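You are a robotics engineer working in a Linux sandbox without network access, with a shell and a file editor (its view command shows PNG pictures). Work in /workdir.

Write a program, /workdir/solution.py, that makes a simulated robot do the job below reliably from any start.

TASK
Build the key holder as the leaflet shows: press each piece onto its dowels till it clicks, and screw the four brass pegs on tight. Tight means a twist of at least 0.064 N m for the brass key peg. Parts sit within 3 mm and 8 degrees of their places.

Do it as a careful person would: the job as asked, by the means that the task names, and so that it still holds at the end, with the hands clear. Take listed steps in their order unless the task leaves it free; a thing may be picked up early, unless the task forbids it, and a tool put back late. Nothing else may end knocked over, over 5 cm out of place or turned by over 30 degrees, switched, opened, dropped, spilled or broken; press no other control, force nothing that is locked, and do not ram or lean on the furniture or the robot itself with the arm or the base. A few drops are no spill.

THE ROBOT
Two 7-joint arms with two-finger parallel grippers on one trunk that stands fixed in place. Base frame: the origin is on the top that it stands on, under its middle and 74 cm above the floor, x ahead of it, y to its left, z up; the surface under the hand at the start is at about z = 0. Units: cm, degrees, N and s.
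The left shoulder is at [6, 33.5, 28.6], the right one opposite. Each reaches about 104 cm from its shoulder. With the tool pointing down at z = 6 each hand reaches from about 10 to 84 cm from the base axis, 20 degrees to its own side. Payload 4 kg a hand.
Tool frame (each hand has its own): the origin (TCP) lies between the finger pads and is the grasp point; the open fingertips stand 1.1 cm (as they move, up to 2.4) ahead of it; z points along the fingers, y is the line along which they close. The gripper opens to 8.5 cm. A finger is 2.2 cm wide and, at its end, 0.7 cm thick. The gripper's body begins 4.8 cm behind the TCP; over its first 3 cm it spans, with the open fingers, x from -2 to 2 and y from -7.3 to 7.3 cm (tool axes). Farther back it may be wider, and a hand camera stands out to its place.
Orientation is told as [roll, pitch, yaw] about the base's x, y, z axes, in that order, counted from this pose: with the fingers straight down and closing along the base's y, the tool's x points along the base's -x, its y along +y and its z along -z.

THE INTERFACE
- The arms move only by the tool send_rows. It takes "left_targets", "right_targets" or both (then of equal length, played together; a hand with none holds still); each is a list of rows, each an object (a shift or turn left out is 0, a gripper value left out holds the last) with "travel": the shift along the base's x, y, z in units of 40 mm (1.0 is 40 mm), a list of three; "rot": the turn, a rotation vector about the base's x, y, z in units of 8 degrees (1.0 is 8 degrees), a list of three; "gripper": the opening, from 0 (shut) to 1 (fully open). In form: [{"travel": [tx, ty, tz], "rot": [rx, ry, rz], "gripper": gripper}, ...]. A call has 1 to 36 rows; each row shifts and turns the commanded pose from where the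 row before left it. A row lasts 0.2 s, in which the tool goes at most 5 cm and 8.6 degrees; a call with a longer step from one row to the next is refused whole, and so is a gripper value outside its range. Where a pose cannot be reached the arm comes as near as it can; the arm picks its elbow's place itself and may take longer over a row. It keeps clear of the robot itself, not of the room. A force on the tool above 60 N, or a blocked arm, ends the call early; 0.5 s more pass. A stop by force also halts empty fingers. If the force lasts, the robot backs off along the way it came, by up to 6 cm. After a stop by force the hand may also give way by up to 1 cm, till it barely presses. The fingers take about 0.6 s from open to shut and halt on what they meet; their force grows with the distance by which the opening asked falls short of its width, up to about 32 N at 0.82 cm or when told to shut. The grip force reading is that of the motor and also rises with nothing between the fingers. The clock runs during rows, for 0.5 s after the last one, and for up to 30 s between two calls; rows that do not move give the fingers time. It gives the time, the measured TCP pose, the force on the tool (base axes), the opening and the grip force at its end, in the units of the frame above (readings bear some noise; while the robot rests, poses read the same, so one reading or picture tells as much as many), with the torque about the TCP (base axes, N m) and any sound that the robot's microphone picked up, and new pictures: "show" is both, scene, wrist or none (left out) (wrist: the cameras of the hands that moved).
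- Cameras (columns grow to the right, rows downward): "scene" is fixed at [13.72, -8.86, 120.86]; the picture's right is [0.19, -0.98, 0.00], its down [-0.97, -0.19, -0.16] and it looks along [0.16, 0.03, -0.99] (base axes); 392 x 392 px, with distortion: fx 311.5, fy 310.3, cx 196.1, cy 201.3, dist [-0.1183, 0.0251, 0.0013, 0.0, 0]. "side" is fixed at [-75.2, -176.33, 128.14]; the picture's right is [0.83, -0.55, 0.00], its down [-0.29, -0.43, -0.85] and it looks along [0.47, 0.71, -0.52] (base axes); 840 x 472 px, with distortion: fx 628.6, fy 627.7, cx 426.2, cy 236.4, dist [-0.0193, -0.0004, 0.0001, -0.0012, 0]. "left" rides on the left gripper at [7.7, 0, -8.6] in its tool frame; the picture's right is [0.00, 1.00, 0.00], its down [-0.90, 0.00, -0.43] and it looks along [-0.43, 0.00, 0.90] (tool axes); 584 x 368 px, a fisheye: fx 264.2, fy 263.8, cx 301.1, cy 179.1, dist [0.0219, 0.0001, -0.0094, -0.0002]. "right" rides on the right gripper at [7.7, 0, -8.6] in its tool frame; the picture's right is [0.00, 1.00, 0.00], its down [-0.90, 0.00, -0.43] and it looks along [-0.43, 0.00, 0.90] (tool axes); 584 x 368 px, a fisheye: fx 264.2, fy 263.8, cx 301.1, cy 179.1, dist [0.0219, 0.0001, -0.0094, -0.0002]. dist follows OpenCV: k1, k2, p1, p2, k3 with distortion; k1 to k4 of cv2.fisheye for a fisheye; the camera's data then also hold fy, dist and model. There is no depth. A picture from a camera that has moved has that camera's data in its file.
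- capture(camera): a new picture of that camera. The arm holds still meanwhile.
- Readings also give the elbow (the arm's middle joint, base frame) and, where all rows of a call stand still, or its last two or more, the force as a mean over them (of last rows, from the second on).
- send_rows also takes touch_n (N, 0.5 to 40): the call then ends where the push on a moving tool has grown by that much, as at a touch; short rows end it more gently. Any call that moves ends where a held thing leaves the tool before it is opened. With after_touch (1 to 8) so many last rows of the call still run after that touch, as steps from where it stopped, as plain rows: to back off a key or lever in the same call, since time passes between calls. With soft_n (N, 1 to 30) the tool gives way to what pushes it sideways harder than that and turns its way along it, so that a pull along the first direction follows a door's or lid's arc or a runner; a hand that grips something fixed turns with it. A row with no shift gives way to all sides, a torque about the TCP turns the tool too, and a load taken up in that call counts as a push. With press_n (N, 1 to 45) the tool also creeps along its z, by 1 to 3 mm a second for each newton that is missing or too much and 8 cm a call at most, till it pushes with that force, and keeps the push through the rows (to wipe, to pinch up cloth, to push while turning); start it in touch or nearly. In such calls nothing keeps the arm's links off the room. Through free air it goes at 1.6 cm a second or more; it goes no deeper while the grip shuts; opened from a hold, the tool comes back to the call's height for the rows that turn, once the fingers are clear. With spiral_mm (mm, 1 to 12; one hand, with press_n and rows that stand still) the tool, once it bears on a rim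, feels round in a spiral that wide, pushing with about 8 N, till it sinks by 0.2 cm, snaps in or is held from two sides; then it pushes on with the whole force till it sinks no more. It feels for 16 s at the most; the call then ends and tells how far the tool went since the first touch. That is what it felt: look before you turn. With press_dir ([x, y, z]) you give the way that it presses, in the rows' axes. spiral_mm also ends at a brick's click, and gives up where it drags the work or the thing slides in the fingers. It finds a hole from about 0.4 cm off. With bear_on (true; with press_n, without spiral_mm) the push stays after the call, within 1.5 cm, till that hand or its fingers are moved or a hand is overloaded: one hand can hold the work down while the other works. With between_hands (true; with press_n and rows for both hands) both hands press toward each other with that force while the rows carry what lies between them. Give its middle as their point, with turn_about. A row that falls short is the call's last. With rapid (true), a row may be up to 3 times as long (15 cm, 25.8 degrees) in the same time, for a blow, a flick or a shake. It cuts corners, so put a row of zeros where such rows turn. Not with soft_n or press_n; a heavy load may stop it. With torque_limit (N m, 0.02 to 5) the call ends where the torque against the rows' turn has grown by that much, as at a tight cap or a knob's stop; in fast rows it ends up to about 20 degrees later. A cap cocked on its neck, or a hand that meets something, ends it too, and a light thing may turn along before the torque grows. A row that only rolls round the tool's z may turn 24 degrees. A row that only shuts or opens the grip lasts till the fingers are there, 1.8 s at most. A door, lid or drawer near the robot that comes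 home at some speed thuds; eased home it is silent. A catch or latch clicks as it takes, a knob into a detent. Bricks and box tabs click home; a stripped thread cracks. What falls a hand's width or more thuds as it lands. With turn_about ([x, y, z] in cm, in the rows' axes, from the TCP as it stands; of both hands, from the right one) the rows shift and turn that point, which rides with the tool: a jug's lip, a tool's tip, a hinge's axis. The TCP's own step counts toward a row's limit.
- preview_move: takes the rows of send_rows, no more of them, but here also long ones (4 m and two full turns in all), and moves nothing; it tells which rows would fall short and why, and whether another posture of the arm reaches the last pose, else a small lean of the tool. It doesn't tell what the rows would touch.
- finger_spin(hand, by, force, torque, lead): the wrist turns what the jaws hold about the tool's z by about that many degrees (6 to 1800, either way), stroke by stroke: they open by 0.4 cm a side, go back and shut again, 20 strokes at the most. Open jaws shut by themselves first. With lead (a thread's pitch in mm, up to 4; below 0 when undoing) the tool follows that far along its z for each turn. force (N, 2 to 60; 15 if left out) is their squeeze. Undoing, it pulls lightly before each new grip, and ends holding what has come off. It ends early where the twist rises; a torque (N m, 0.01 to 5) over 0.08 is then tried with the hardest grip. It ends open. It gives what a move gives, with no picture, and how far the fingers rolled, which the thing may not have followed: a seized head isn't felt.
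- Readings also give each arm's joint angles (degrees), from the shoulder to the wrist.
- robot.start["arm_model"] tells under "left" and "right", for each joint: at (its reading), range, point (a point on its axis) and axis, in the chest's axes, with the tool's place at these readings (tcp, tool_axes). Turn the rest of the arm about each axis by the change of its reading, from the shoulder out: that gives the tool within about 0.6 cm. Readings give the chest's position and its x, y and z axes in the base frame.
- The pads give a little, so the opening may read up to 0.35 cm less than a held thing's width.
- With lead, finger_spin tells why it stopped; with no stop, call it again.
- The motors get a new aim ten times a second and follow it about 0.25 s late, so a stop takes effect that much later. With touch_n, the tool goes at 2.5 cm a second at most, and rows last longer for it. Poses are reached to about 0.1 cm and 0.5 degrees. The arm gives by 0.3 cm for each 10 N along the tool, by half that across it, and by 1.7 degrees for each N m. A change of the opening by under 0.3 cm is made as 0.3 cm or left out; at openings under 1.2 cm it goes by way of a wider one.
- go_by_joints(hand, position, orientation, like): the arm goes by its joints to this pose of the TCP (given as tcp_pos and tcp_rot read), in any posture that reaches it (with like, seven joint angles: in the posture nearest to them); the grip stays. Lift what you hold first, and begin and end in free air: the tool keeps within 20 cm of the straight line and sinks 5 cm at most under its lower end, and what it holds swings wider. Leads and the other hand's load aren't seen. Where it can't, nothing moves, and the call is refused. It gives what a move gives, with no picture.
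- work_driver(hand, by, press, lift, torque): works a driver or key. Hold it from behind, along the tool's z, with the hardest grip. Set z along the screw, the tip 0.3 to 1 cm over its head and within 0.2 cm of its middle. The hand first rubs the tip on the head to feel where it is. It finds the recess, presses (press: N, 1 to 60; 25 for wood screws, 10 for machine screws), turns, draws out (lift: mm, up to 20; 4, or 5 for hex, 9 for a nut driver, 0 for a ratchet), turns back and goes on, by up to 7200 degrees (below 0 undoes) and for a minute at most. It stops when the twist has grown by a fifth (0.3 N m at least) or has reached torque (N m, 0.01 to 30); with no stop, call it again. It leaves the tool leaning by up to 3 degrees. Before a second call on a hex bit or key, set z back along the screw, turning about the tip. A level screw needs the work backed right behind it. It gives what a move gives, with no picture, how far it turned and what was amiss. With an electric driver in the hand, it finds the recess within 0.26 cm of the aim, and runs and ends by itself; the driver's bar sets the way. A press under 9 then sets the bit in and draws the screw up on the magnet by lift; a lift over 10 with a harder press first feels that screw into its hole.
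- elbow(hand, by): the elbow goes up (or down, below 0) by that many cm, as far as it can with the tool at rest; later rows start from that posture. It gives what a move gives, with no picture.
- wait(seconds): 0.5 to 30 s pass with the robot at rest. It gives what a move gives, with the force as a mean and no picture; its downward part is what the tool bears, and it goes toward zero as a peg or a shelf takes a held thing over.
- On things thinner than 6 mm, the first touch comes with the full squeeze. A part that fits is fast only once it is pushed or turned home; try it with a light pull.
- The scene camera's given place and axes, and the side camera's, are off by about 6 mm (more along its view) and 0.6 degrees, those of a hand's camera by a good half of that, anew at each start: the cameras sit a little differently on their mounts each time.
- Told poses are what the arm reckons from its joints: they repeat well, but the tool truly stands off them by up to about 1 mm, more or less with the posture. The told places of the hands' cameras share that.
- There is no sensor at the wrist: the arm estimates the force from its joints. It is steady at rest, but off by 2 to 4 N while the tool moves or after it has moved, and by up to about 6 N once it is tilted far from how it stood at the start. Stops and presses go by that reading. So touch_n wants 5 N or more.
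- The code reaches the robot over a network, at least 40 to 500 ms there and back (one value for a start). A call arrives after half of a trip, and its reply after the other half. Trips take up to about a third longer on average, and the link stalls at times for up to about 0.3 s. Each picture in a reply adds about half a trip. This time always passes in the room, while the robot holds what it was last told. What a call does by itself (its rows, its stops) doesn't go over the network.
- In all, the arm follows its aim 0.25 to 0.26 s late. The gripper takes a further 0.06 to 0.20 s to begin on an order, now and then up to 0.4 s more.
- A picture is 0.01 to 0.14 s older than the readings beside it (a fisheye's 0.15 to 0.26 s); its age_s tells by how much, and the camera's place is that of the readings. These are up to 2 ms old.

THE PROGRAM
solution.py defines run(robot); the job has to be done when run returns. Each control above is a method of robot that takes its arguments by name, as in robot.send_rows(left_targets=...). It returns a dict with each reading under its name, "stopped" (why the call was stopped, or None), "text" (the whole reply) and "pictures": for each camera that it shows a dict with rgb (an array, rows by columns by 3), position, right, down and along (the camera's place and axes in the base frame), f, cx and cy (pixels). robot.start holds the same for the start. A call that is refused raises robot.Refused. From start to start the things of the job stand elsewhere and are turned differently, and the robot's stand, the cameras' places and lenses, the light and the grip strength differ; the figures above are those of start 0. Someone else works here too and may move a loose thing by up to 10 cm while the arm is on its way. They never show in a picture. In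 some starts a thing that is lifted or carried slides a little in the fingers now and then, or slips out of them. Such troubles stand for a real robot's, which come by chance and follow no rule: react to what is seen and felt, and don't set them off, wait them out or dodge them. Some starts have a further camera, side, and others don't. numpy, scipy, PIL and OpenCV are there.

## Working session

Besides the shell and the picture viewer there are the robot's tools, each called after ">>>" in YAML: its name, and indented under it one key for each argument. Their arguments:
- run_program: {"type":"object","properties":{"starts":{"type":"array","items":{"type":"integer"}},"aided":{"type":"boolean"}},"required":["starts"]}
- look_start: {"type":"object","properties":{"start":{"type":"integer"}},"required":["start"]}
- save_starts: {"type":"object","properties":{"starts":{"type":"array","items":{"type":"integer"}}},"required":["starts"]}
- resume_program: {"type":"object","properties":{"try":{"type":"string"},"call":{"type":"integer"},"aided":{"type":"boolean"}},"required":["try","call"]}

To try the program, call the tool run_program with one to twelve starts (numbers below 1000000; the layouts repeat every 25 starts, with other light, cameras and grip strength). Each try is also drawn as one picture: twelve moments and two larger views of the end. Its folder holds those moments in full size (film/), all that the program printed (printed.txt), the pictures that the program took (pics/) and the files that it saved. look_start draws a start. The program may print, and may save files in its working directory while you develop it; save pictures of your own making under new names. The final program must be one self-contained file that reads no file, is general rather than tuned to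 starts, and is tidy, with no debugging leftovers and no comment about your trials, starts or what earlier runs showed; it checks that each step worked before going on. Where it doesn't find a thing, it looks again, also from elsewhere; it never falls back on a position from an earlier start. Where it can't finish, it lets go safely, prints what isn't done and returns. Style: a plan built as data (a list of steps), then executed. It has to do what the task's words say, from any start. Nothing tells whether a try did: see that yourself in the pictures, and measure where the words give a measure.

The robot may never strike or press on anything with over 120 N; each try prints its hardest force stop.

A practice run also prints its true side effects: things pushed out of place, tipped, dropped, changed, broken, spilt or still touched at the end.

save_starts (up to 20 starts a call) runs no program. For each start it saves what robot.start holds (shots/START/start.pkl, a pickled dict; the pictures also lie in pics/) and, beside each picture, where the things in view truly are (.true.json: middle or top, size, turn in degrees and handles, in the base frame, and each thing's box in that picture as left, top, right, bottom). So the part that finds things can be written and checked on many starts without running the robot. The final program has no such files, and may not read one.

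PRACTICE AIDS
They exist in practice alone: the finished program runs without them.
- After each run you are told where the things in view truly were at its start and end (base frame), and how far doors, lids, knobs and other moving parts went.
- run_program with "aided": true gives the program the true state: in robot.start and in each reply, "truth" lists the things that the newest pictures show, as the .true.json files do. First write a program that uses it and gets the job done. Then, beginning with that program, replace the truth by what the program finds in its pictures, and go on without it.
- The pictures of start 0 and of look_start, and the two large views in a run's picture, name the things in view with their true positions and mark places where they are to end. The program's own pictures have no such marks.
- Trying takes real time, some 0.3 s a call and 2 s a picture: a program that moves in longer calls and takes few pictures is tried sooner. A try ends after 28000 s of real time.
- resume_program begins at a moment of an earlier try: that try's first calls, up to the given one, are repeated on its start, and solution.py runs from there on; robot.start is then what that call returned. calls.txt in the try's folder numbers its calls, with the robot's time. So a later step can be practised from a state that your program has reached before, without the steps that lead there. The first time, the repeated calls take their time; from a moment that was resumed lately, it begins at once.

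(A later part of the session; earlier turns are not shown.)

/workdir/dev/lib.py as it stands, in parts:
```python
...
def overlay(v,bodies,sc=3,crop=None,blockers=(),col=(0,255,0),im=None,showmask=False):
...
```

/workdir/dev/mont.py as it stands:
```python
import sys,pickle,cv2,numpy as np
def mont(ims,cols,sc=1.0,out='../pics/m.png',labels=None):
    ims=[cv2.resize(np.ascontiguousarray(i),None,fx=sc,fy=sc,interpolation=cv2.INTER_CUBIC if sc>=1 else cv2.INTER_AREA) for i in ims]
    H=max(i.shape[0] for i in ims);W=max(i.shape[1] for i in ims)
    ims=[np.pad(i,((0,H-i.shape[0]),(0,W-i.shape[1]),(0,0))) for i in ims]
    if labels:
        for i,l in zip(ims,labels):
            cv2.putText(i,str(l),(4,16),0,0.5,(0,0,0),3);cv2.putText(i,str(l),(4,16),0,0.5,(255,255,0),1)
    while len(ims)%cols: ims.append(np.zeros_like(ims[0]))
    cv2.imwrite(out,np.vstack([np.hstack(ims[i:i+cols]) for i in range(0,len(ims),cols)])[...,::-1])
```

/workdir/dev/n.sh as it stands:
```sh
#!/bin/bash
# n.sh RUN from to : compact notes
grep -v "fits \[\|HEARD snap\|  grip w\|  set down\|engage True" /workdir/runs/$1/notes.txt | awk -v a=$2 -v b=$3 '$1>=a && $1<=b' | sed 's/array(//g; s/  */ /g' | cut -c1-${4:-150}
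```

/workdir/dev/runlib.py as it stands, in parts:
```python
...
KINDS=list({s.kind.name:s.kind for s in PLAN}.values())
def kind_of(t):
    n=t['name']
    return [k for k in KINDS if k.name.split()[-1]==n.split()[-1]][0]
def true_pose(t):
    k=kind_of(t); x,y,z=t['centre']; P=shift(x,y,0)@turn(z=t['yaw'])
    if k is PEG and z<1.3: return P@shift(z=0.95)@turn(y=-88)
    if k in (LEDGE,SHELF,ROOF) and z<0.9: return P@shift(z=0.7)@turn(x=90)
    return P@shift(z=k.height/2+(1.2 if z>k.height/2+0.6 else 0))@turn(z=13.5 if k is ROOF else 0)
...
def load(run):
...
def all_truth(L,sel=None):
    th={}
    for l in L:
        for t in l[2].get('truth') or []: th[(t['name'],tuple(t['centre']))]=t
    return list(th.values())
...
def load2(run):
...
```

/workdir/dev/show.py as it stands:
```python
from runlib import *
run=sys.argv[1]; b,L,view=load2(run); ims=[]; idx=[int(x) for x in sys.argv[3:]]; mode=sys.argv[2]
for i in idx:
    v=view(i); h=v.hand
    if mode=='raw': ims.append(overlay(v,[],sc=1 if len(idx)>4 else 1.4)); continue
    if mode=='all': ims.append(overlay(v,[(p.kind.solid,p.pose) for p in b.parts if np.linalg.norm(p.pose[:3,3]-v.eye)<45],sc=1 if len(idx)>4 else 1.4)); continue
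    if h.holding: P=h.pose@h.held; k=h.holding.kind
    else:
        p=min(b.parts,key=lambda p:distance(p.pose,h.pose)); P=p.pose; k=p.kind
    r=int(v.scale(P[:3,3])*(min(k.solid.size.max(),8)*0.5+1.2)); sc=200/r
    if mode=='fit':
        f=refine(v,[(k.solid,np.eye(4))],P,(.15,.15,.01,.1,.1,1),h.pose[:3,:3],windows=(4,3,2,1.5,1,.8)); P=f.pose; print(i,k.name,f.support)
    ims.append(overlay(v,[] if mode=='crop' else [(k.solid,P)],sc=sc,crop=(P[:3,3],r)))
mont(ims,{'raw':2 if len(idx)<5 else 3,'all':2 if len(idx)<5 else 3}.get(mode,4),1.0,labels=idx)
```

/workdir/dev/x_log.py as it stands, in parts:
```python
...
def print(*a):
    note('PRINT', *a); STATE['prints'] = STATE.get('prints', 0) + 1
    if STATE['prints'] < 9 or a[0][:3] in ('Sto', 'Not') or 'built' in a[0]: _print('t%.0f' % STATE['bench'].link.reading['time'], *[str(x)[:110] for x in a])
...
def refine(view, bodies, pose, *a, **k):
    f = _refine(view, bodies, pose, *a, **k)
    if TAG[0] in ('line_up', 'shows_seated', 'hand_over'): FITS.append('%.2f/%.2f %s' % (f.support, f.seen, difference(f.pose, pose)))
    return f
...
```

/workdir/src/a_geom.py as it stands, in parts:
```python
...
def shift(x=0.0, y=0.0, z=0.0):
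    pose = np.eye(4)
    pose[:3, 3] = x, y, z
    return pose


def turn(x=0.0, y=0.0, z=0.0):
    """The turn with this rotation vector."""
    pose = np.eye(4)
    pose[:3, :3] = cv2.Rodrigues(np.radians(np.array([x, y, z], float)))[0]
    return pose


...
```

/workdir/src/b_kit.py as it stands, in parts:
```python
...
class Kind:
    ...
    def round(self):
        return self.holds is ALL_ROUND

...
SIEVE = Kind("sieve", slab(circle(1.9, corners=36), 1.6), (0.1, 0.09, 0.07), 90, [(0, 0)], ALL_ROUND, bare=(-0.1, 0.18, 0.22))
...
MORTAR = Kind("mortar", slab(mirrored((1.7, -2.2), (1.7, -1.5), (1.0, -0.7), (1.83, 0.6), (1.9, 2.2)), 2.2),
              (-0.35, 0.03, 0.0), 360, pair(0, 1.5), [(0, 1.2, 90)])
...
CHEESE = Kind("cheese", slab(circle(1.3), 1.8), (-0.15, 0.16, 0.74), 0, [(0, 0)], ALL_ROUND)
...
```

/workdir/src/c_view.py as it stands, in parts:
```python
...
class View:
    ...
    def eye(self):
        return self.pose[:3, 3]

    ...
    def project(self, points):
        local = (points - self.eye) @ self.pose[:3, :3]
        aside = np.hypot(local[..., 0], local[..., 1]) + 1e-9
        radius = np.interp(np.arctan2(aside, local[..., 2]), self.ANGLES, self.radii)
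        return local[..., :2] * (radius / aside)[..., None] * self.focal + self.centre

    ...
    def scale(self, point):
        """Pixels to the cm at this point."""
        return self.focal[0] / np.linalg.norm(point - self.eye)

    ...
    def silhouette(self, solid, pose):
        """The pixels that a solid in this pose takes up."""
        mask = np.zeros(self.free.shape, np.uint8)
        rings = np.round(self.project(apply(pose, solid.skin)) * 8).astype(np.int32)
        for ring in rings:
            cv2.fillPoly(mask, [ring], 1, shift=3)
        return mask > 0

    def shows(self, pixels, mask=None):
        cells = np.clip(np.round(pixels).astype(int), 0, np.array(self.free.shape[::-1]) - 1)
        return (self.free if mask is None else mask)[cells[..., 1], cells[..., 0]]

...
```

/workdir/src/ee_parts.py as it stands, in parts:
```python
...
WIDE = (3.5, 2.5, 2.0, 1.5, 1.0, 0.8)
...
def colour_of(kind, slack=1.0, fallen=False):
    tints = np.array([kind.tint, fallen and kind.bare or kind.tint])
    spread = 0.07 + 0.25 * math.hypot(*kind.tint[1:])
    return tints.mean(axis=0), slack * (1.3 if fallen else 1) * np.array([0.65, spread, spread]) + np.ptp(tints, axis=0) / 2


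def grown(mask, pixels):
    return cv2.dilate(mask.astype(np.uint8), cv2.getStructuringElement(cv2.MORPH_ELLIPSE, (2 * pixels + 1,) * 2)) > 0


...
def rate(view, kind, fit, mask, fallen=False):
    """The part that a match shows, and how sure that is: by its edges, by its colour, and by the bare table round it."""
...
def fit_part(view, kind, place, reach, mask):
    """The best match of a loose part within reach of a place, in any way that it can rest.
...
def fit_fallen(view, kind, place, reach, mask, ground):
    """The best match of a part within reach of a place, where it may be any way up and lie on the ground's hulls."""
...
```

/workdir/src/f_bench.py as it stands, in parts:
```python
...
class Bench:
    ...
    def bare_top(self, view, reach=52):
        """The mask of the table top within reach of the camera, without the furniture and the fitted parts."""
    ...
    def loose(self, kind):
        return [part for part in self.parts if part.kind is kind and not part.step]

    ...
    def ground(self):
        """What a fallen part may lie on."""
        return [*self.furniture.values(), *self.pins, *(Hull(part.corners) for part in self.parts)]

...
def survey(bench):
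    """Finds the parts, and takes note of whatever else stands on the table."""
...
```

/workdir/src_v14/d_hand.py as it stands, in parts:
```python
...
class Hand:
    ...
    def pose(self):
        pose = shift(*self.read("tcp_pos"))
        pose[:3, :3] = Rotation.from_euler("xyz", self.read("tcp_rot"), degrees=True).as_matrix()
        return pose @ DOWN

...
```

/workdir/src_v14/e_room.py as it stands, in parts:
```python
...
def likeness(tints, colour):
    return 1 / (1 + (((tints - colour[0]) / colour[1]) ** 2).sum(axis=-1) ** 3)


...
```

```bash
cd /workdir/dev; cat lib.py | head -60; python show.py 017_start0 crop 86 87 88 89 90 91; python - <<'E'
from runlib import *
b,L,view=load2('017_start0')
for i in range(86,92):
    print(i,[t for t in L[i][2]['truth'] if 'chee' in t['name']])
E
```

```text
import glob,pickle,json,time,sys,os
for _f in sorted(glob.glob('/workdir/src/[a-y]*.py')):
    exec(compile(open(_f).read(),_f,'exec'))
from mont import mont
np.set_printoptions(precision=3,suppress=True,linewidth=170)
def toolpose(r,h):
    T=np.eye(4); T[:3,:3]=Rotation.from_euler('xyz',r[h+'_tcp_rot'],degrees=True).as_matrix(); T=T@DOWN; T[:3,3]=r[h+'_tcp_pos']; return T
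def oldview(l,mount=np.eye(4)):
    d,r=l[1],l[2]
    h=min(('left','right'),key=lambda h:np.linalg.norm(np.array(r[h+'_tcp_pos'])-d['position']))
    v=View(d,mount); v.hand=h; v.rgb=d['rgb']; v.tool=toolpose(r,h); v.width=r[h+'_width']
    for c in gripper_pieces(v.width): v.cover(apply(v.tool,c),2)
    return v
def overlay(v,bodies,sc=3,crop=None,blockers=(),col=(0,255,0),im=None,showmask=False):
    base=np.clip(v.image,0,255).astype(np.uint8) if im is None else None
    if im is None:
        if showmask:
            base=base.copy(); e=cv2.morphologyEx(v.free,cv2.MORPH_GRADIENT,np.ones((2,2)))>0; base[e]=(255,0,255)
        im=cv2.resize(base,None,fx=sc,fy=sc,interpolation=cv2.INTER_CUBIC)
    if bodies:
        P=visible_edges(v,bodies,blockers)[0]; uv=v.project(P)
        for (x,y),ok in zip(uv,v.shows(uv)):
            cv2.circle(im,(int(((x+.5)*sc-.5)*16),int(((y+.5)*sc-.5)*16)),14,col if ok else (255,0,0),-1,cv2.LINE_AA,4)
    if crop is not None:
        c=v.project(np.array(crop[0],float)); r=crop[1]
        im=cv2.getRectSubPix(im,(int(2*r*sc),int(2*r*sc)),(float(c[0]*sc),float(c[1]*sc)))
    return im
86 [{'name': 'miniature cheese', 'centre': [38.6, -50.0, 0.9], 'size': [2.6, 2.6, 1.8], 'yaw': 162.0, 'tilt': 0, 'foot_top_z': [0.0, 1.8]}]
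87 [{'name': 'miniature cheese', 'centre': [43.5, -28.8, 1.3], 'size': [2.6, 2.6, 1.8], 'yaw': -106.0, 'tilt': 90, 'foot_top_z': [-0.5, 3.1]}]
88 [{'name': 'miniature cheese', 'centre': [43.5, -28.8, 1.3], 'size': [2.6, 2.6, 1.8], 'yaw': -106.0, 'tilt': 90, 'foot_top_z': [-0.5, 3.1]}]
89 [{'name': 'miniature cheese', 'centre': [44.7, -28.6, 1.3], 'size': [2.6, 2.6, 1.8], 'yaw': -19.0, 'tilt': 90, 'foot_top_z': [-0.5, 3.1]}]
90 [{'name': 'miniature cheese', 'centre': [36.8, 5.8, 5.6], 'size': [2.6, 2.6, 1.8], 'yaw': 90.0, 'tilt': 90, 'foot_top_z': [3.8, 7.4]}]
91 [{'name': 'miniature cheese', 'centre': [36.3, 5.7, 5.7], 'size': [2.6, 2.6, 1.8], 'yaw': 90.0, 'tilt': 90, 'foot_top_z': [3.9, 7.6]}]
```

View /workdir/pics/m.png

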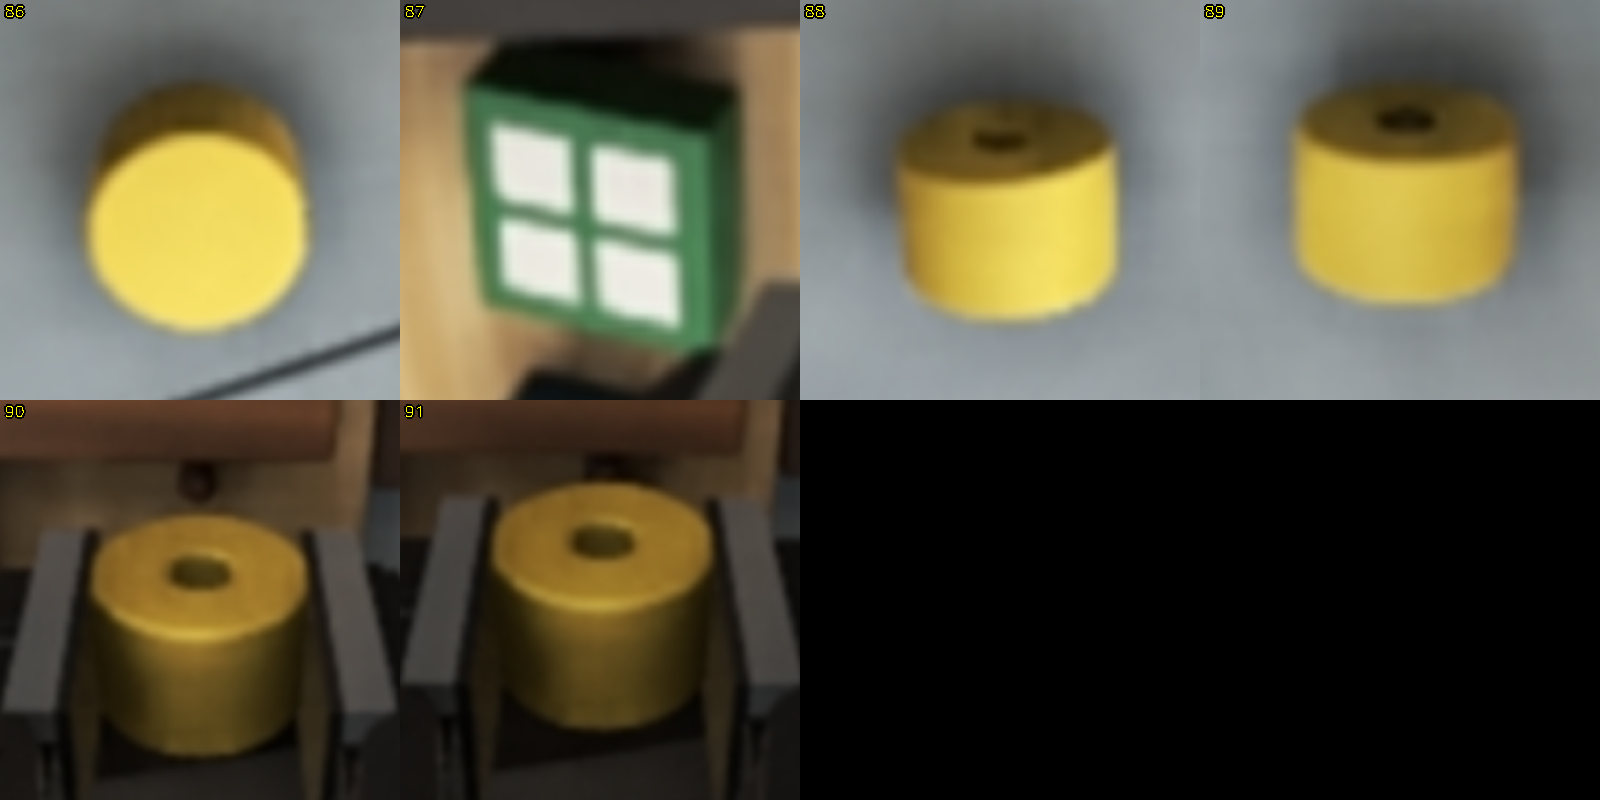

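```bash
cd /workdir/dev; cat > t60.py <<'E'
from runlib import *
b,L,view=load2('017_start0'); ims=[]
for i in (87,88,89):
    v=view(i); t=[t for t in L[i][2]['truth'] if 'chee' in t['name']][0]
    for p in b.loose(CHEESE): b.parts.remove(p)
    mask=b.bare_top(v)
    best=[]
    for yaw in range(0,360,10):
        P=shift(*t['centre'])@turn(z=yaw)@turn(y=90)
        f=refine(v,[(CHEESE.solid,np.eye(4))],P,(.3,.3,.1,0,0,6),windows=WIDE)
        best.append((rate(v,CHEESE,f,mask,True),f))
    p,f=max(best,key=lambda e:e[0].score); print(i,'true',p.score,f.support,p.pose[:3,3],p.pose[:3,2])
    q=fit_fallen(v,CHEESE,shift(*t['centre']),2.5,mask,b.ground()); print('  fallen',q.score,q.pose[:3,3],q.pose[:3,2])
    r=int(v.scale(P[:3,3])*2.5)
    ims+=[overlay(v,[(CHEESE.solid,x.pose)],sc=200/r,crop=(P[:3,3],r)) for x in (p,q)]
mont(ims,4,1.0)
E
python t60.py
```

```text
87 true 0.8703032279667499 0.8709718814219746 [ 43.546 -28.905   1.286] [-0.96   0.278 -0.   ]
  fallen 0.7337413040053907 [ 43.629 -28.771   1.321] [ 0.343 -0.074  0.936]
88 true 0.8561672933630422 0.8562078758092628 [ 43.519 -28.826   1.295] [ 0.964 -0.266  0.   ]
  fallen 0.9118935549237153 [ 43.486 -28.823   1.247] [-0.968  0.252 -0.   ]
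89 true 0.8796674714456602 0.8796818462975599 [ 44.741 -28.707   1.244] [0.354 0.935 0.   ]
  fallen 0.6732848222338016 [ 44.627 -28.675   1.4  ] [0.26  0.404 0.877]
```

View /workdir/pics/m.png

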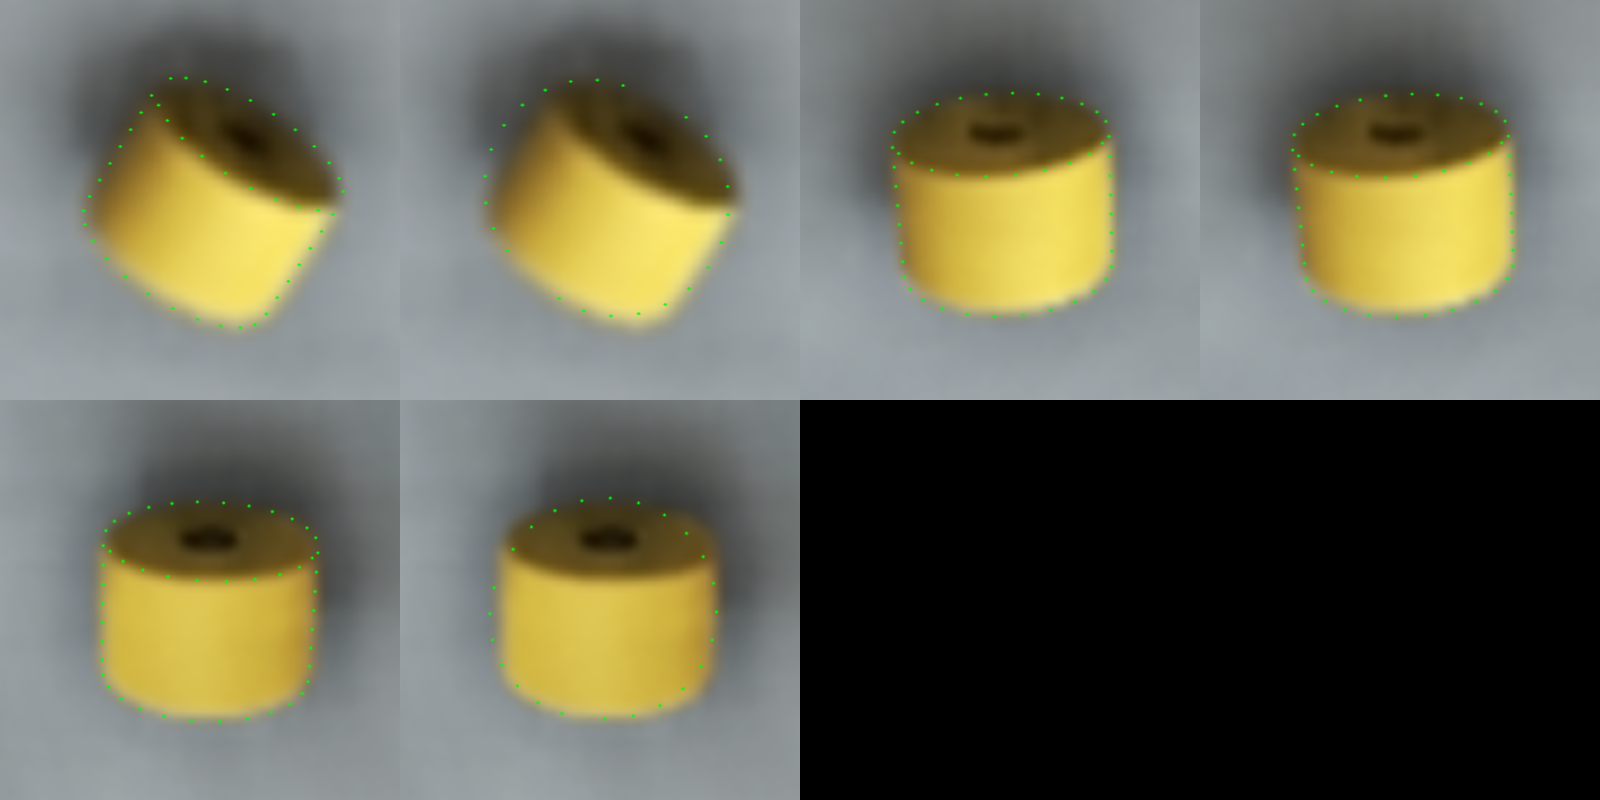

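```bash
cd /workdir; dev/n.sh 017_start0 1160 1290 170; echo; dev/n.sh 017_start7 1320 1600 170
```

```text
1161 c481 p56 seated True 0.89/1.00 [-0. 0.02 -0. 0. -0. 0.51]
1170 c487 p57 PRINT The mortar is not where it was.
1170 c487 p57 sight mortar ('0.49', [30.68, -2.88, 0. ]), '')
1170 c487 p57 PRINT Trying again, as no hand can get at the mortar.
1170 c487 p57 search mortar
1192 c500 p60 found 0.46 [ 58.96 -27.73 1.1 ] 0
1192 c500 p60 PRINT Trying again, as no hand can get at the mortar.
1192 c500 p60 search mortar
1223 c518 p64 found 0.71 [19.5 39.71 1.1 ] 0
1231 c523 p65 sight mortar ('0.69', [-0.35, -0.11, 0. ]), '')
1231 c523 p65 take mortar set down left at [19.15 39.6 1.1 ] r15 t153 l32 w4.40 -> [38.42 48.99 1.1 ] t152 c4.3
1253 c535 p66 sight mortar ('0.79', [ 0.18, -0.03, -0. ]), '')
1253 c535 p66 take mortar fit left at [38.6 48.95 1.1 ] r36 t64 l0 w3.80 -> [28.55 -4.24 2.3 ] t238 c-0.7
1273 c546 p67 line_up held [-0.25 0.13 -0. -0. -0. -0.08] miss [ 0.19 0.02 2.2 0.17 0.4 -0.24]
1278 c551 p67 lower h1.76 F [-1.2, 0.6, 1.1]
1284 c552 p67 press {'press_n': 14, 'spiral_mm': 2.5} went [-0.14 0.14 1.28] 0.30 F [0.9, 0.3, 1.6] : SANK
1286 c553 p67 press {'press_n': 20} went [-0.04 0.02 0.29] 0.10 F [-2.5, 3.6, 17.1] 
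1289 c555 p67 push_home

1322 c454 p52 seated True 0.84/1.00 [ 0. -0.05 -0. 0. -0. -0.25]
1327 c458 p53 holes False
1327 c458 p53 sight mortar ('0.55', [-1.3 , 1.44, 1.88]), 'FALLEN tilt 90')
1327 c458 p53 take mortar set down left at [34.25 38.96 2.98] r29 t256 l5 w2.20 -> [47.58 63.92 2.2 ] t113 c2.4
1340 c462 p53 PRINT Trying again, as the fingers did not get the mortar as meant.
1350 c466 p54 holes False
1350 c466 p54 sight mortar ('0.50', [-0.81, -1.34, -1.88]), '')
1350 c466 p54 take mortar fit left at [33.44 37.62 1.1 ] r28 t78 l0 w3.80 -> [28.51 20.75 2.3 ] t27 c4.7
1362 c470 p54 PRINT Trying again, as the fingers did not get the mortar as meant.
1367 c474 p55 holes False
1367 c474 p55 sight mortar ('0.37', [ 0.26, -1.98, 2.2 ]), 'FALLEN tilt 90')
1367 c474 p55 take mortar set down left at [33.7 35.65 3.3 ] r28 t84 l0 w2.20 -> [41.56 51.93 2.2 ] t182 c-0.6
1381 c479 p55 PRINT Trying again, as the fingers did not get the mortar as meant.
1390 c483 p56 holes False
1390 c483 p56 sight mortar ('0.40', [-0.09, 1.83, -2.2 ]), '')
1399 c486 p57 holes False
1399 c486 p57 sight mortar ('0.54', [0.76, 2.02, 1.51]), 'FALLEN tilt 58')
1410 c489 p58 holes False
1410 c489 p58 sight mortar ('0.51', [-0.58, -2.27, 0.25]), 'FALLEN tilt 88')
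1423 c492 p59 holes False
1423 c492 p59 sight mortar ('0.43', [0.19, 0.94, 0.15]), 'FALLEN tilt 95')
1433 c495 p60 holes True
1433 c495 p60 sight mortar ('0.39', [ 0.63, -0.46, -1.92]), '')
1442 c498 p61 holes False
1442 c498 p61 sight mortar ('0.46', [-1.57, 1.17, 2.5 ]), 'FALLEN tilt 19')
1451 c501 p62 holes False
1451 c501 p62 sight mortar ('0.45', [ 0.84, -1.09, -2.5 ]), '')
1460 c504 p63 holes False
1460 c504 p63 sight mortar ('0.49', [0.2 , 1.09, 2. ]), 'FALLEN tilt 87')
1460 c504 p63 PRINT Trying again, as the mortar is not to be made out.
1468 c507 p64 holes False
1468 c507 p64 sight mortar ('0.47', [-1.23, -0.56, -1.19]), 'FALLEN tilt 32')
1480 c510 p65 holes False
1480 c510 p65 sight mortar ('0.46', [-0.57, -2.16, 0.26]), 'FALLEN tilt 39')
1492 c513 p66 holes False
1492 c513 p66 PRINT The mortar is not where it was.
1492 c513 p66 sight mortar ('0.47', [-0.59, 4.51, 2.31]), 'FALLEN tilt 118')
1499 c516 p67 holes True
1499 c516 p67 PRINT The mortar is not where it was.
1499 c516 p67 sight mortar None
1499 c516 p67 search mortar
1508 c519 p68 found 0.47 [34.93 38.1 2.52] 67
1522 c522 p69 holes False
1522 c522 p69 sight mortar ('0.36', [-1.46, -0.35, -1.42]), '')
1531 c525 p70 holes False
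1531 c525 p70 sight mortar ('0.38', [-0.36, 0.39, 1.01]), 'FALLEN tilt 60')
1539 c528 p71 holes False
1539 c528 p71 sight mortar ('0.50', [-0.46, 0.31, -0.26]), 'FALLEN tilt 30')
1550 c531 p72 holes False
1550 c531 p72 sight mortar ('0.50', [-0.71, -2.77, 0.9 ]), 'FALLEN tilt 41')
1550 c531 p72 PRINT Trying again, as the mortar is not to be made out.
1558 c534 p73 holes False
1558 c534 p73 sight mortar ('0.45', [ 1.59, 1.66, -1.04]), 'FALLEN tilt 15')
1569 c537 p74 holes False
1569 c537 p74 sight mortar ('0.51', [-0.15, 1.42, 1.06]), 'FALLEN tilt 84')
1569 c537 p74 take mortar set down left at [33.38 38.77 2.78] r28 t251 l6 w2.20 -> [50.57 54.92 2.2 ] t119 c4.4
1586 c545 p74 PRINT Trying again, as the fingers did not get the mortar as meant.
1591 c549 p75 holes False
1591 c549 p75 PRINT The mortar is not where it was.
1591 c549 p75 sight mortar ('0.50', [23.72, 7.59, -1.68]), '')
1599 c552 p76 PRINT The mortar is not where it was.
1599 c552 p76 sight mortar ('0.76', [ 1.67, 4.09, -0. ]), '')
```

```bash
cd /workdir/dev; cat > t61.py <<'E'
from runlib import *
ims=[]
for run,idx in (('017_start0',(56,59,63,64)),('017_start7',(52,53,74,75))):
    b,L,view=load2(run)
    for i in idx:
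        v=view(i); t=[t for t in L[i][2]['truth'] if 'mortar' in t['name']]
        print(run,i,t)
        ims.append(overlay(v,[(p.kind.solid,p.pose) for p in b.loose(MORTAR)],sc=1))
mont(ims,3,1.0)
E
python t61.py
```

```text
017_start0 56 [{'name': 'miniature mortar', 'centre': [19.3, 39.7, 1.1], 'size': [3.8, 4.4, 2.2], 'yaw': 178.0, 'tilt': 0, 'foot_top_z': [0.0, 2.2]}]
017_start0 59 [{'name': 'miniature mortar', 'centre': [19.3, 39.7, 1.1], 'size': [3.8, 4.4, 2.2], 'yaw': 178.0, 'tilt': 0, 'foot_top_z': [0.0, 2.2]}]
017_start0 63 [{'name': 'miniature mortar', 'centre': [19.3, 39.7, 1.1], 'size': [3.8, 4.4, 2.2], 'yaw': 178.0, 'tilt': 0, 'foot_top_z': [0.0, 2.2]}]
017_start0 64 [{'name': 'miniature mortar', 'centre': [19.3, 39.7, 1.1], 'size': [3.8, 4.4, 2.2], 'yaw': 178.0, 'tilt': 0, 'foot_top_z': [0.0, 2.2]}]
017_start7 52 [{'name': 'miniature mortar', 'centre': [58.8, 50.6, 1.1], 'size': [3.8, 4.4, 2.2], 'yaw': -88.0, 'tilt': 0, 'foot_top_z': [0.0, 2.2]}]
017_start7 53 [{'name': 'miniature mortar', 'centre': [58.8, 50.6, 1.1], 'size': [3.8, 4.4, 2.2], 'yaw': -88.0, 'tilt': 0, 'foot_top_z': [0.0, 2.2]}]
017_start7 74 [{'name': 'miniature mortar', 'centre': [58.8, 50.6, 1.1], 'size': [3.8, 4.4, 2.2], 'yaw': -88.0, 'tilt': 0, 'foot_top_z': [0.0, 2.2]}]
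017_start7 75 [{'name': 'miniature mortar', 'centre': [58.8, 50.6, 1.1], 'size': [3.8, 4.4, 2.2], 'yaw': -88.0, 'tilt': 0, 'foot_top_z': [0.0, 2.2]}]
```

View /workdir/pics/m.png

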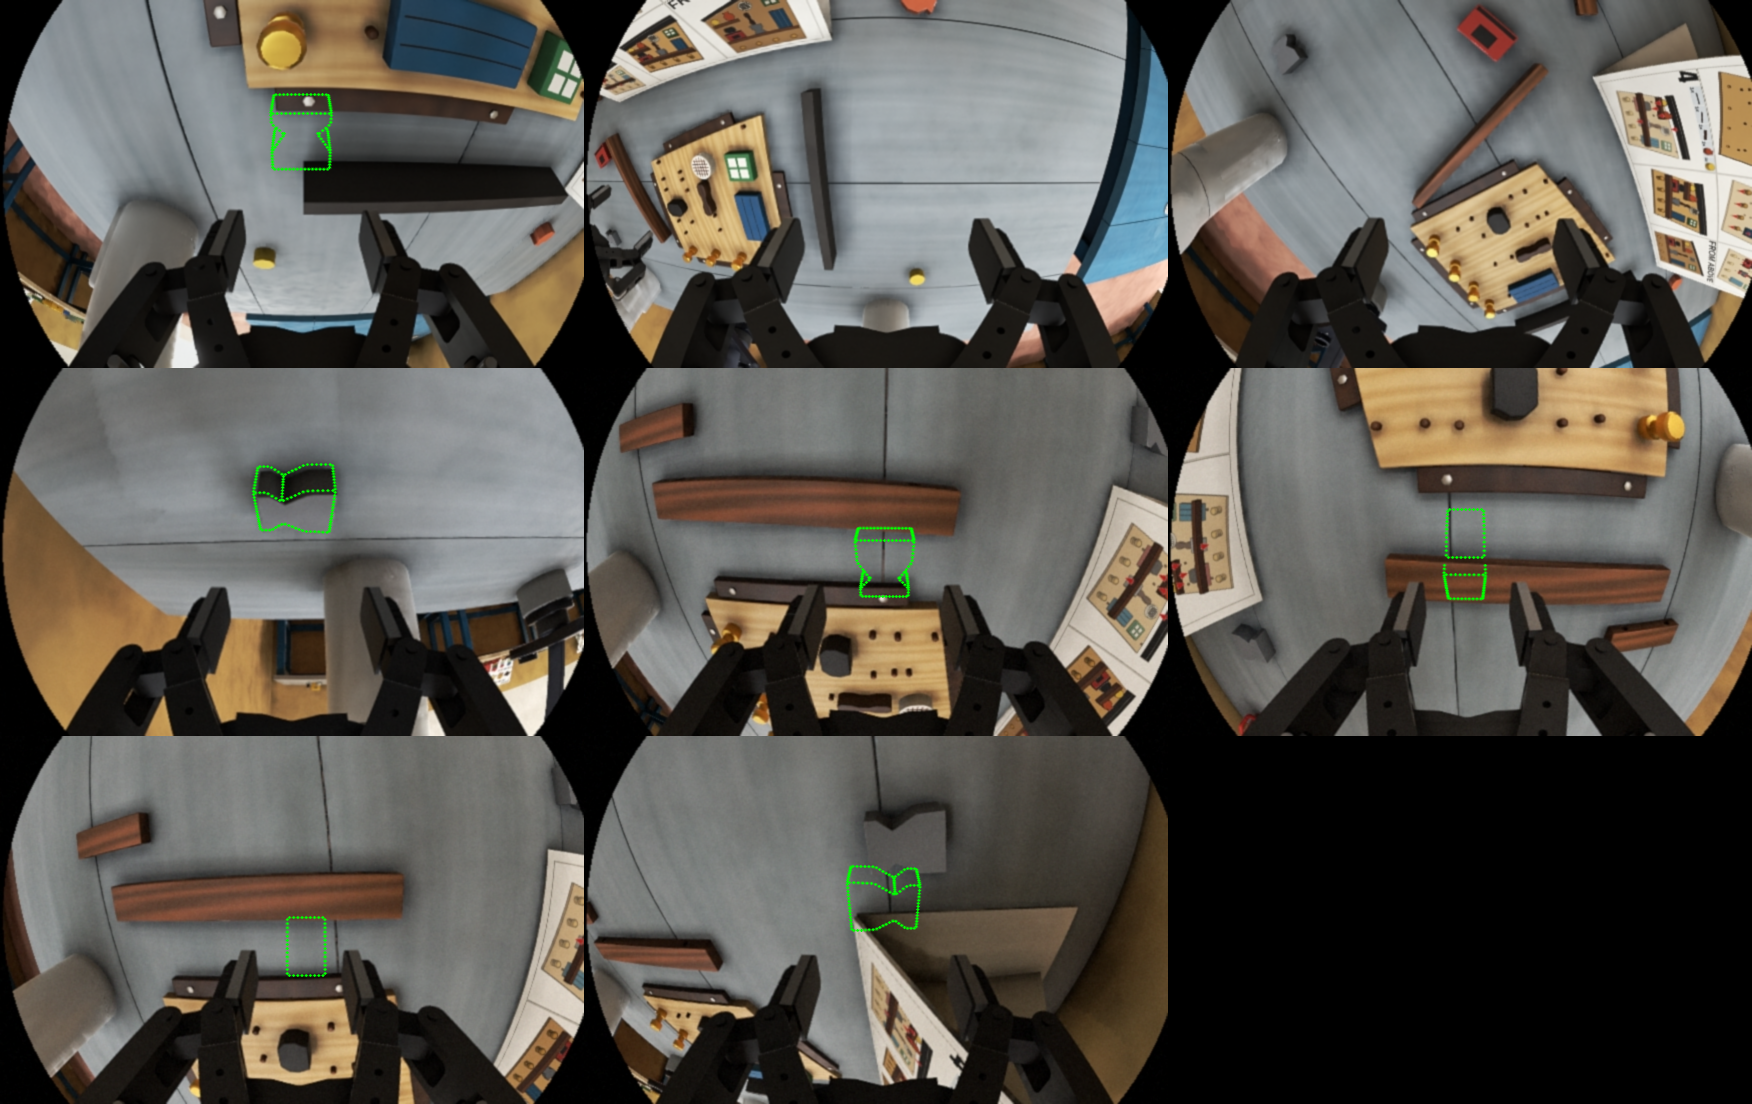

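```bash
cd /workdir/dev; cat > t62.py <<'E'
from runlib import *
import sys
for d in sorted(glob.glob('../runs/*')):
    run=os.path.basename(d)
    if not os.path.exists(d+'/bench.pkl'): continue
    L=pickle.load(open(d+'/log.pkl','rb'))
    import collections
    print(run,len(L),dict(collections.Counter(l[0] for l in L)), 'state' in L[-1][2])
E
python t62.py | cut -c1-200
```

```text
011_start10 21 {'bearings': 9, 'sweep': 12} False
011_start16 19 {'bearings': 9, 'sweep': 10} False
011_start22 18 {'bearings': 9, 'sweep': 9} False
011_start8 21 {'bearings': 9, 'sweep': 12} False
012_start0 107 {'get_bearings': 10, 'survey': 10, 'sight': 1, 'search': 86} True
012_start1 78 {'get_bearings': 9, 'survey': 12, 'sight': 19, 'line_up': 18, 'check': 7, 'search': 13} True
013_start1 28 {'get_bearings': 9, 'survey': 9, 'sight': 6, 'line_up': 2, '': 2} True
013_start2 29 {'get_bearings': 9, 'survey': 11, 'sight': 1, 'search': 8} True
013_start3 8 {'get_bearings': 8} True
013_start4 93 {'get_bearings': 9, 'survey': 11, 'sight': 32, 'line_up': 19, '': 13, 'search': 9} True
014_start3 69 {'get_bearings': 9, 'survey': 11, 'sight': 13, 'search': 23, 'far window': 1, 'near window': 1, 'far door': 1, 'near door': 2, 'far sieve': 1, 'near sieve': 2, 'far pestle': 1, 'far pot'
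014_start6 50 {'get_bearings': 9, 'survey': 10, 'sight': 9, 'far window': 1, 'near window': 2, 'far door': 1, 'near door': 2, 'far sieve': 1, 'near sieve': 2, 'far pestle': 1, 'near pestle': 2, 'near 
015_start1 138 {'get_bearings': 9, 'survey': 10, 'sight': 60, 'line_up': 50, '': 9} True
015_start4 100 {'get_bearings': 9, 'survey': 11, 'sight': 41, 'line_up': 36, '': 3} True
016_start4 96 {'get_bearings': 9, 'survey': 10, 'sight': 27, 'line_up': 17, 'comes_off': 15, '': 16, 'hand_over': 2} True
017_start0 93 {'get_bearings': 9, 'survey': 9, 'sight': 32, 'line_up': 17, '': 16, 'search': 9, 'hand_over': 1} True
017_start2 95 {'get_bearings': 9, 'survey': 13, 'sight': 38, 'line_up': 16, '': 17, 'search': 1, 'hand_over': 1} True
017_start3 99 {'get_bearings': 9, 'survey': 10, 'sight': 42, 'line_up': 17, '': 17, 'search': 2, 'hand_over': 2} True
017_start7 106 {'get_bearings': 9, 'survey': 10, 'sight': 50, 'line_up': 16, '': 17, 'search': 1, 'hand_over': 3} True
```

```bash
cd /workdir/dev; cat > t63.py <<'E'
# survey test: run the survey's recognition on saved pictures and compare with the truth
from runlib import *
import sys
RUNS='011_start10 011_start16 011_start22 011_start8 012_start0 012_start1 013_start1 013_start2 013_start4 014_start3 014_start6 015_start1 015_start4 016_start4 017_start0 017_start2 017_start3 017_start7'.split()
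def one(run):
    b,L,view=load(run); idx=[i for i,l in enumerate(L) if l[0] in ('survey','sweep')]
    T=all_truth([L[i] for i in idx]); T=[t for t in T if any(k.name.split()[-1]==t['name'].split()[-1] for k in KINDS)]
    views=[view(i) for i in idx]
    import lib
    lib.sweep=lambda bench: views
    ALL=[]
    _d=lib.detect
    def d(*a):
        r=_d(*a); ALL.extend(r); return r
    lib.detect=d
    t0=time.process_time(); lib.survey(b); lib.detect=_d
    def true(p): return any(kind_of(t) is p.kind and math.dist(t['centre'][:2],p.pose[:2,3])<1.5 for t in T)
    s='%s %.0fs n%d wrong %s |'%(run,time.process_time()-t0,len(b.parts),['%s %.2f'%(p.kind.name,p.score) for p in b.parts if not true(p)])
    for k in KINDS:
        tr=sorted([p.score for p in ALL if p.kind is k and true(p)])[::-1]; fa=sorted([p.score for p in ALL if p.kind is k and not true(p)])[::-1]
        if k is MORTAR or not tr or tr[0]<0.6 or fa and fa[0]>tr[0]-0.15: s+=' %s T%s F%s'%(k.name,np.round(tr[:3],2),np.round(fa[:3],2))
    return s
if __name__=='__main__':
    from multiprocessing import Pool
    cv2.setNumThreads(1)
    with Pool(2) as p:
        for s in p.imap(one,sys.argv[1:] or RUNS): print(s,flush=True)
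E
OMP_NUM_THREADS=1 OPENBLAS_NUM_THREADS=1 python t63.py
```

```text
011_start10 23s n16 wrong [] | mortar T[0.81 0.65] F[0.51 0.46 0.46]
011_start16 20s n16 wrong [] | mortar T[0.68 0.63] F[0.48 0.45]
011_start22 17s n16 wrong [] | mortar T[0.72] F[]
011_start8 21s n16 wrong [] | door T[0.58 0.5 ] F[] mortar T[0.87 0.77] F[0.49 0.46]
012_start0 18s n15 wrong ['mortar 0.48'] | sieve T[] F[] mortar T[] F[0.48 0.45]
012_start1 21s n16 wrong [] | pestle T[0.76 0.67] F[0.63 0.51 0.48] mortar T[0.79 0.66] F[]
013_start1 17s n15 wrong [] | sieve T[] F[] mortar T[0.73 0.6 ] F[]
013_start2 20s n16 wrong [] | mortar T[0.79 0.76 0.75] F[]
013_start4 20s n16 wrong [] | mortar T[0.59] F[0.51 0.46 0.46]
014_start3 19s n16 wrong [] | mortar T[0.81] F[0.48]
014_start6 17s n16 wrong [] | mortar T[0.83 0.77] F[0.59 0.45]
015_start1 17s n16 wrong [] | mortar T[0.69 0.61] F[]
015_start4 19s n16 wrong [] | mortar T[0.67] F[0.51 0.47]
016_start4 18s n16 wrong [] | mortar T[0.7  0.67] F[0.46]
017_start0 15s n16 wrong ['mortar 0.48'] | mortar T[] F[0.48 0.46]
017_start2 24s n16 wrong [] | mortar T[0.83 0.73 0.69] F[]
017_start3 17s n16 wrong [] | mortar T[0.81] F[0.46 0.46]
017_start7 20s n16 wrong ['mortar 0.54'] | mortar T[] F[0.54 0.52 0.46]
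```

```bash
cd /workdir/dev; cat > t64.py <<'E'
from runlib import *
ims=[];lab=[]
for run,kind in (('017_start0',MORTAR),('017_start7',MORTAR),('012_start0',SIEVE),('013_start1',SIEVE),('013_start4',MORTAR)):
    b,L,view=load(run); idx=[i for i,l in enumerate(L) if l[0] in ('survey','sweep')]
    T=[t for t in all_truth([L[i] for i in idx]) if kind.name in t['name']]
    P=true_pose(T[0]); print(run,T[0]['centre'])
    for i in idx:
        v=view(i)
        if not v.shows(v.project(P[:3,3])): continue
        mask=b.bare_top(v)
        f=refine(v,[(kind.solid,np.eye(4))],P,(.4,.4,0,0,0,6),windows=WIDE); p=rate(v,kind,f,mask)
        q=fit_part(v,kind,P,2,mask)
        smooth = cv2.GaussianBlur(v.tints, (0, 0), 1.5)
        grain = cv2.cornerMinEigenVal(np.ascontiguousarray(smooth[..., 0]), 21)
        sil=v.silhouette(kind.solid,f.pose)
        c=mask & (likeness(smooth, colour_of(kind, 1.25)) > 0.5)
        g=grain>5e-4; o=~grown(np.linalg.norm(smooth[..., 1:], axis=2) > 0.2, 10)
        print('  ',i,'d%.0f'%math.dist(v.eye,P[:3,3]),'sup %.2f seen %.2f score %.2f fit %.2f'%(f.support,f.seen,p.score,q.score),'mask %.2f col %.2f grain %.2f far %.2f'%(mask[sil].mean(),c[sil].mean(),g[sil].mean(),o[sil].mean()), 'gmax %.5f'%grain[sil].max())
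        r=int(v.scale(P[:3,3])*7); ims.append(overlay(v,[],sc=120/r,crop=(P[:3,3],r))); lab.append(run[-6:]+' %d'%i)
mont(ims,7,1.0,labels=lab)
E
python t64.py
```

```text
017_start0 [19.3, 39.7, 1.1]
   10 d41 sup 0.69 seen 1.00 score 0.68 fit 0.70 mask 1.00 col 0.85 grain 0.96 far 1.00 gmax 0.01552
   11 d40 sup 0.82 seen 1.00 score 0.82 fit 0.82 mask 1.00 col 0.83 grain 0.86 far 1.00 gmax 0.04239
   12 d69 sup 0.55 seen 1.00 score 0.34 fit 0.36 mask 0.00 col 0.00 grain 1.00 far 1.00 gmax 0.01615
   16 d60 sup 0.68 seen 0.89 score 0.49 fit 0.49 mask 0.00 col 0.00 grain 1.00 far 1.00 gmax 0.02184
   17 d31 sup 0.75 seen 1.00 score 0.75 fit 0.75 mask 1.00 col 0.80 grain 0.87 far 1.00 gmax 0.03008
017_start7 [58.8, 50.6, 1.1]
   9 d47 sup 0.81 seen 1.00 score 0.81 fit 0.81 mask 1.00 col 0.95 grain 0.94 far 1.00 gmax 0.01432
   11 d68 sup 0.83 seen 1.00 score 0.83 fit 0.84 mask 0.00 col 0.00 grain 1.00 far 0.94 gmax 0.01301
   12 d37 sup 0.64 seen 1.00 score 0.64 fit 0.64 mask 0.95 col 0.84 grain 0.95 far 1.00 gmax 0.02337
   16 d37 sup 0.83 seen 1.00 score 0.82 fit 0.83 mask 1.00 col 0.84 grain 0.95 far 1.00 gmax 0.01700
012_start0 [46.3, -36.6, 0.8]
   14 d40 sup 0.93 seen 1.00 score 0.93 fit 0.94 mask 1.00 col 0.92 grain 1.00 far 1.00 gmax 0.00706
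013_start1 [62.9, -30.3, 0.8]
   15 d42 sup 0.65 seen 1.00 score 0.65 fit 0.66 mask 0.63 col 0.63 grain 1.00 far 1.00 gmax 0.01073
   17 d69 sup 0.69 seen 1.00 score 0.69 fit 0.78 mask 0.00 col 0.00 grain 1.00 far 1.00 gmax 0.00734
013_start4 [57.9, 33.4, 1.1]
   9 d35 sup 0.76 seen 0.88 score 0.75 fit 0.59 mask 0.99 col 0.99 grain 0.84 far 1.00 gmax 0.00802
   13 d63 sup 0.81 seen 0.60 score 0.01 fit 0.01 mask 0.00 col 0.00 grain 1.00 far 0.01 gmax 0.02288
   14 d43 sup 0.73 seen 1.00 score 0.72 fit 0.72 mask 0.94 col 0.86 grain 1.00 far 1.00 gmax 0.01015
   15 d38 sup 0.70 seen 1.00 score 0.68 fit 0.68 mask 1.00 col 0.83 grain 0.84 far 1.00 gmax 0.03966
   16 d60 sup 0.64 seen 1.00 score 0.63 fit 0.42 mask 0.00 col 0.00 grain 1.00 far 0.99 gmax 0.02278
```

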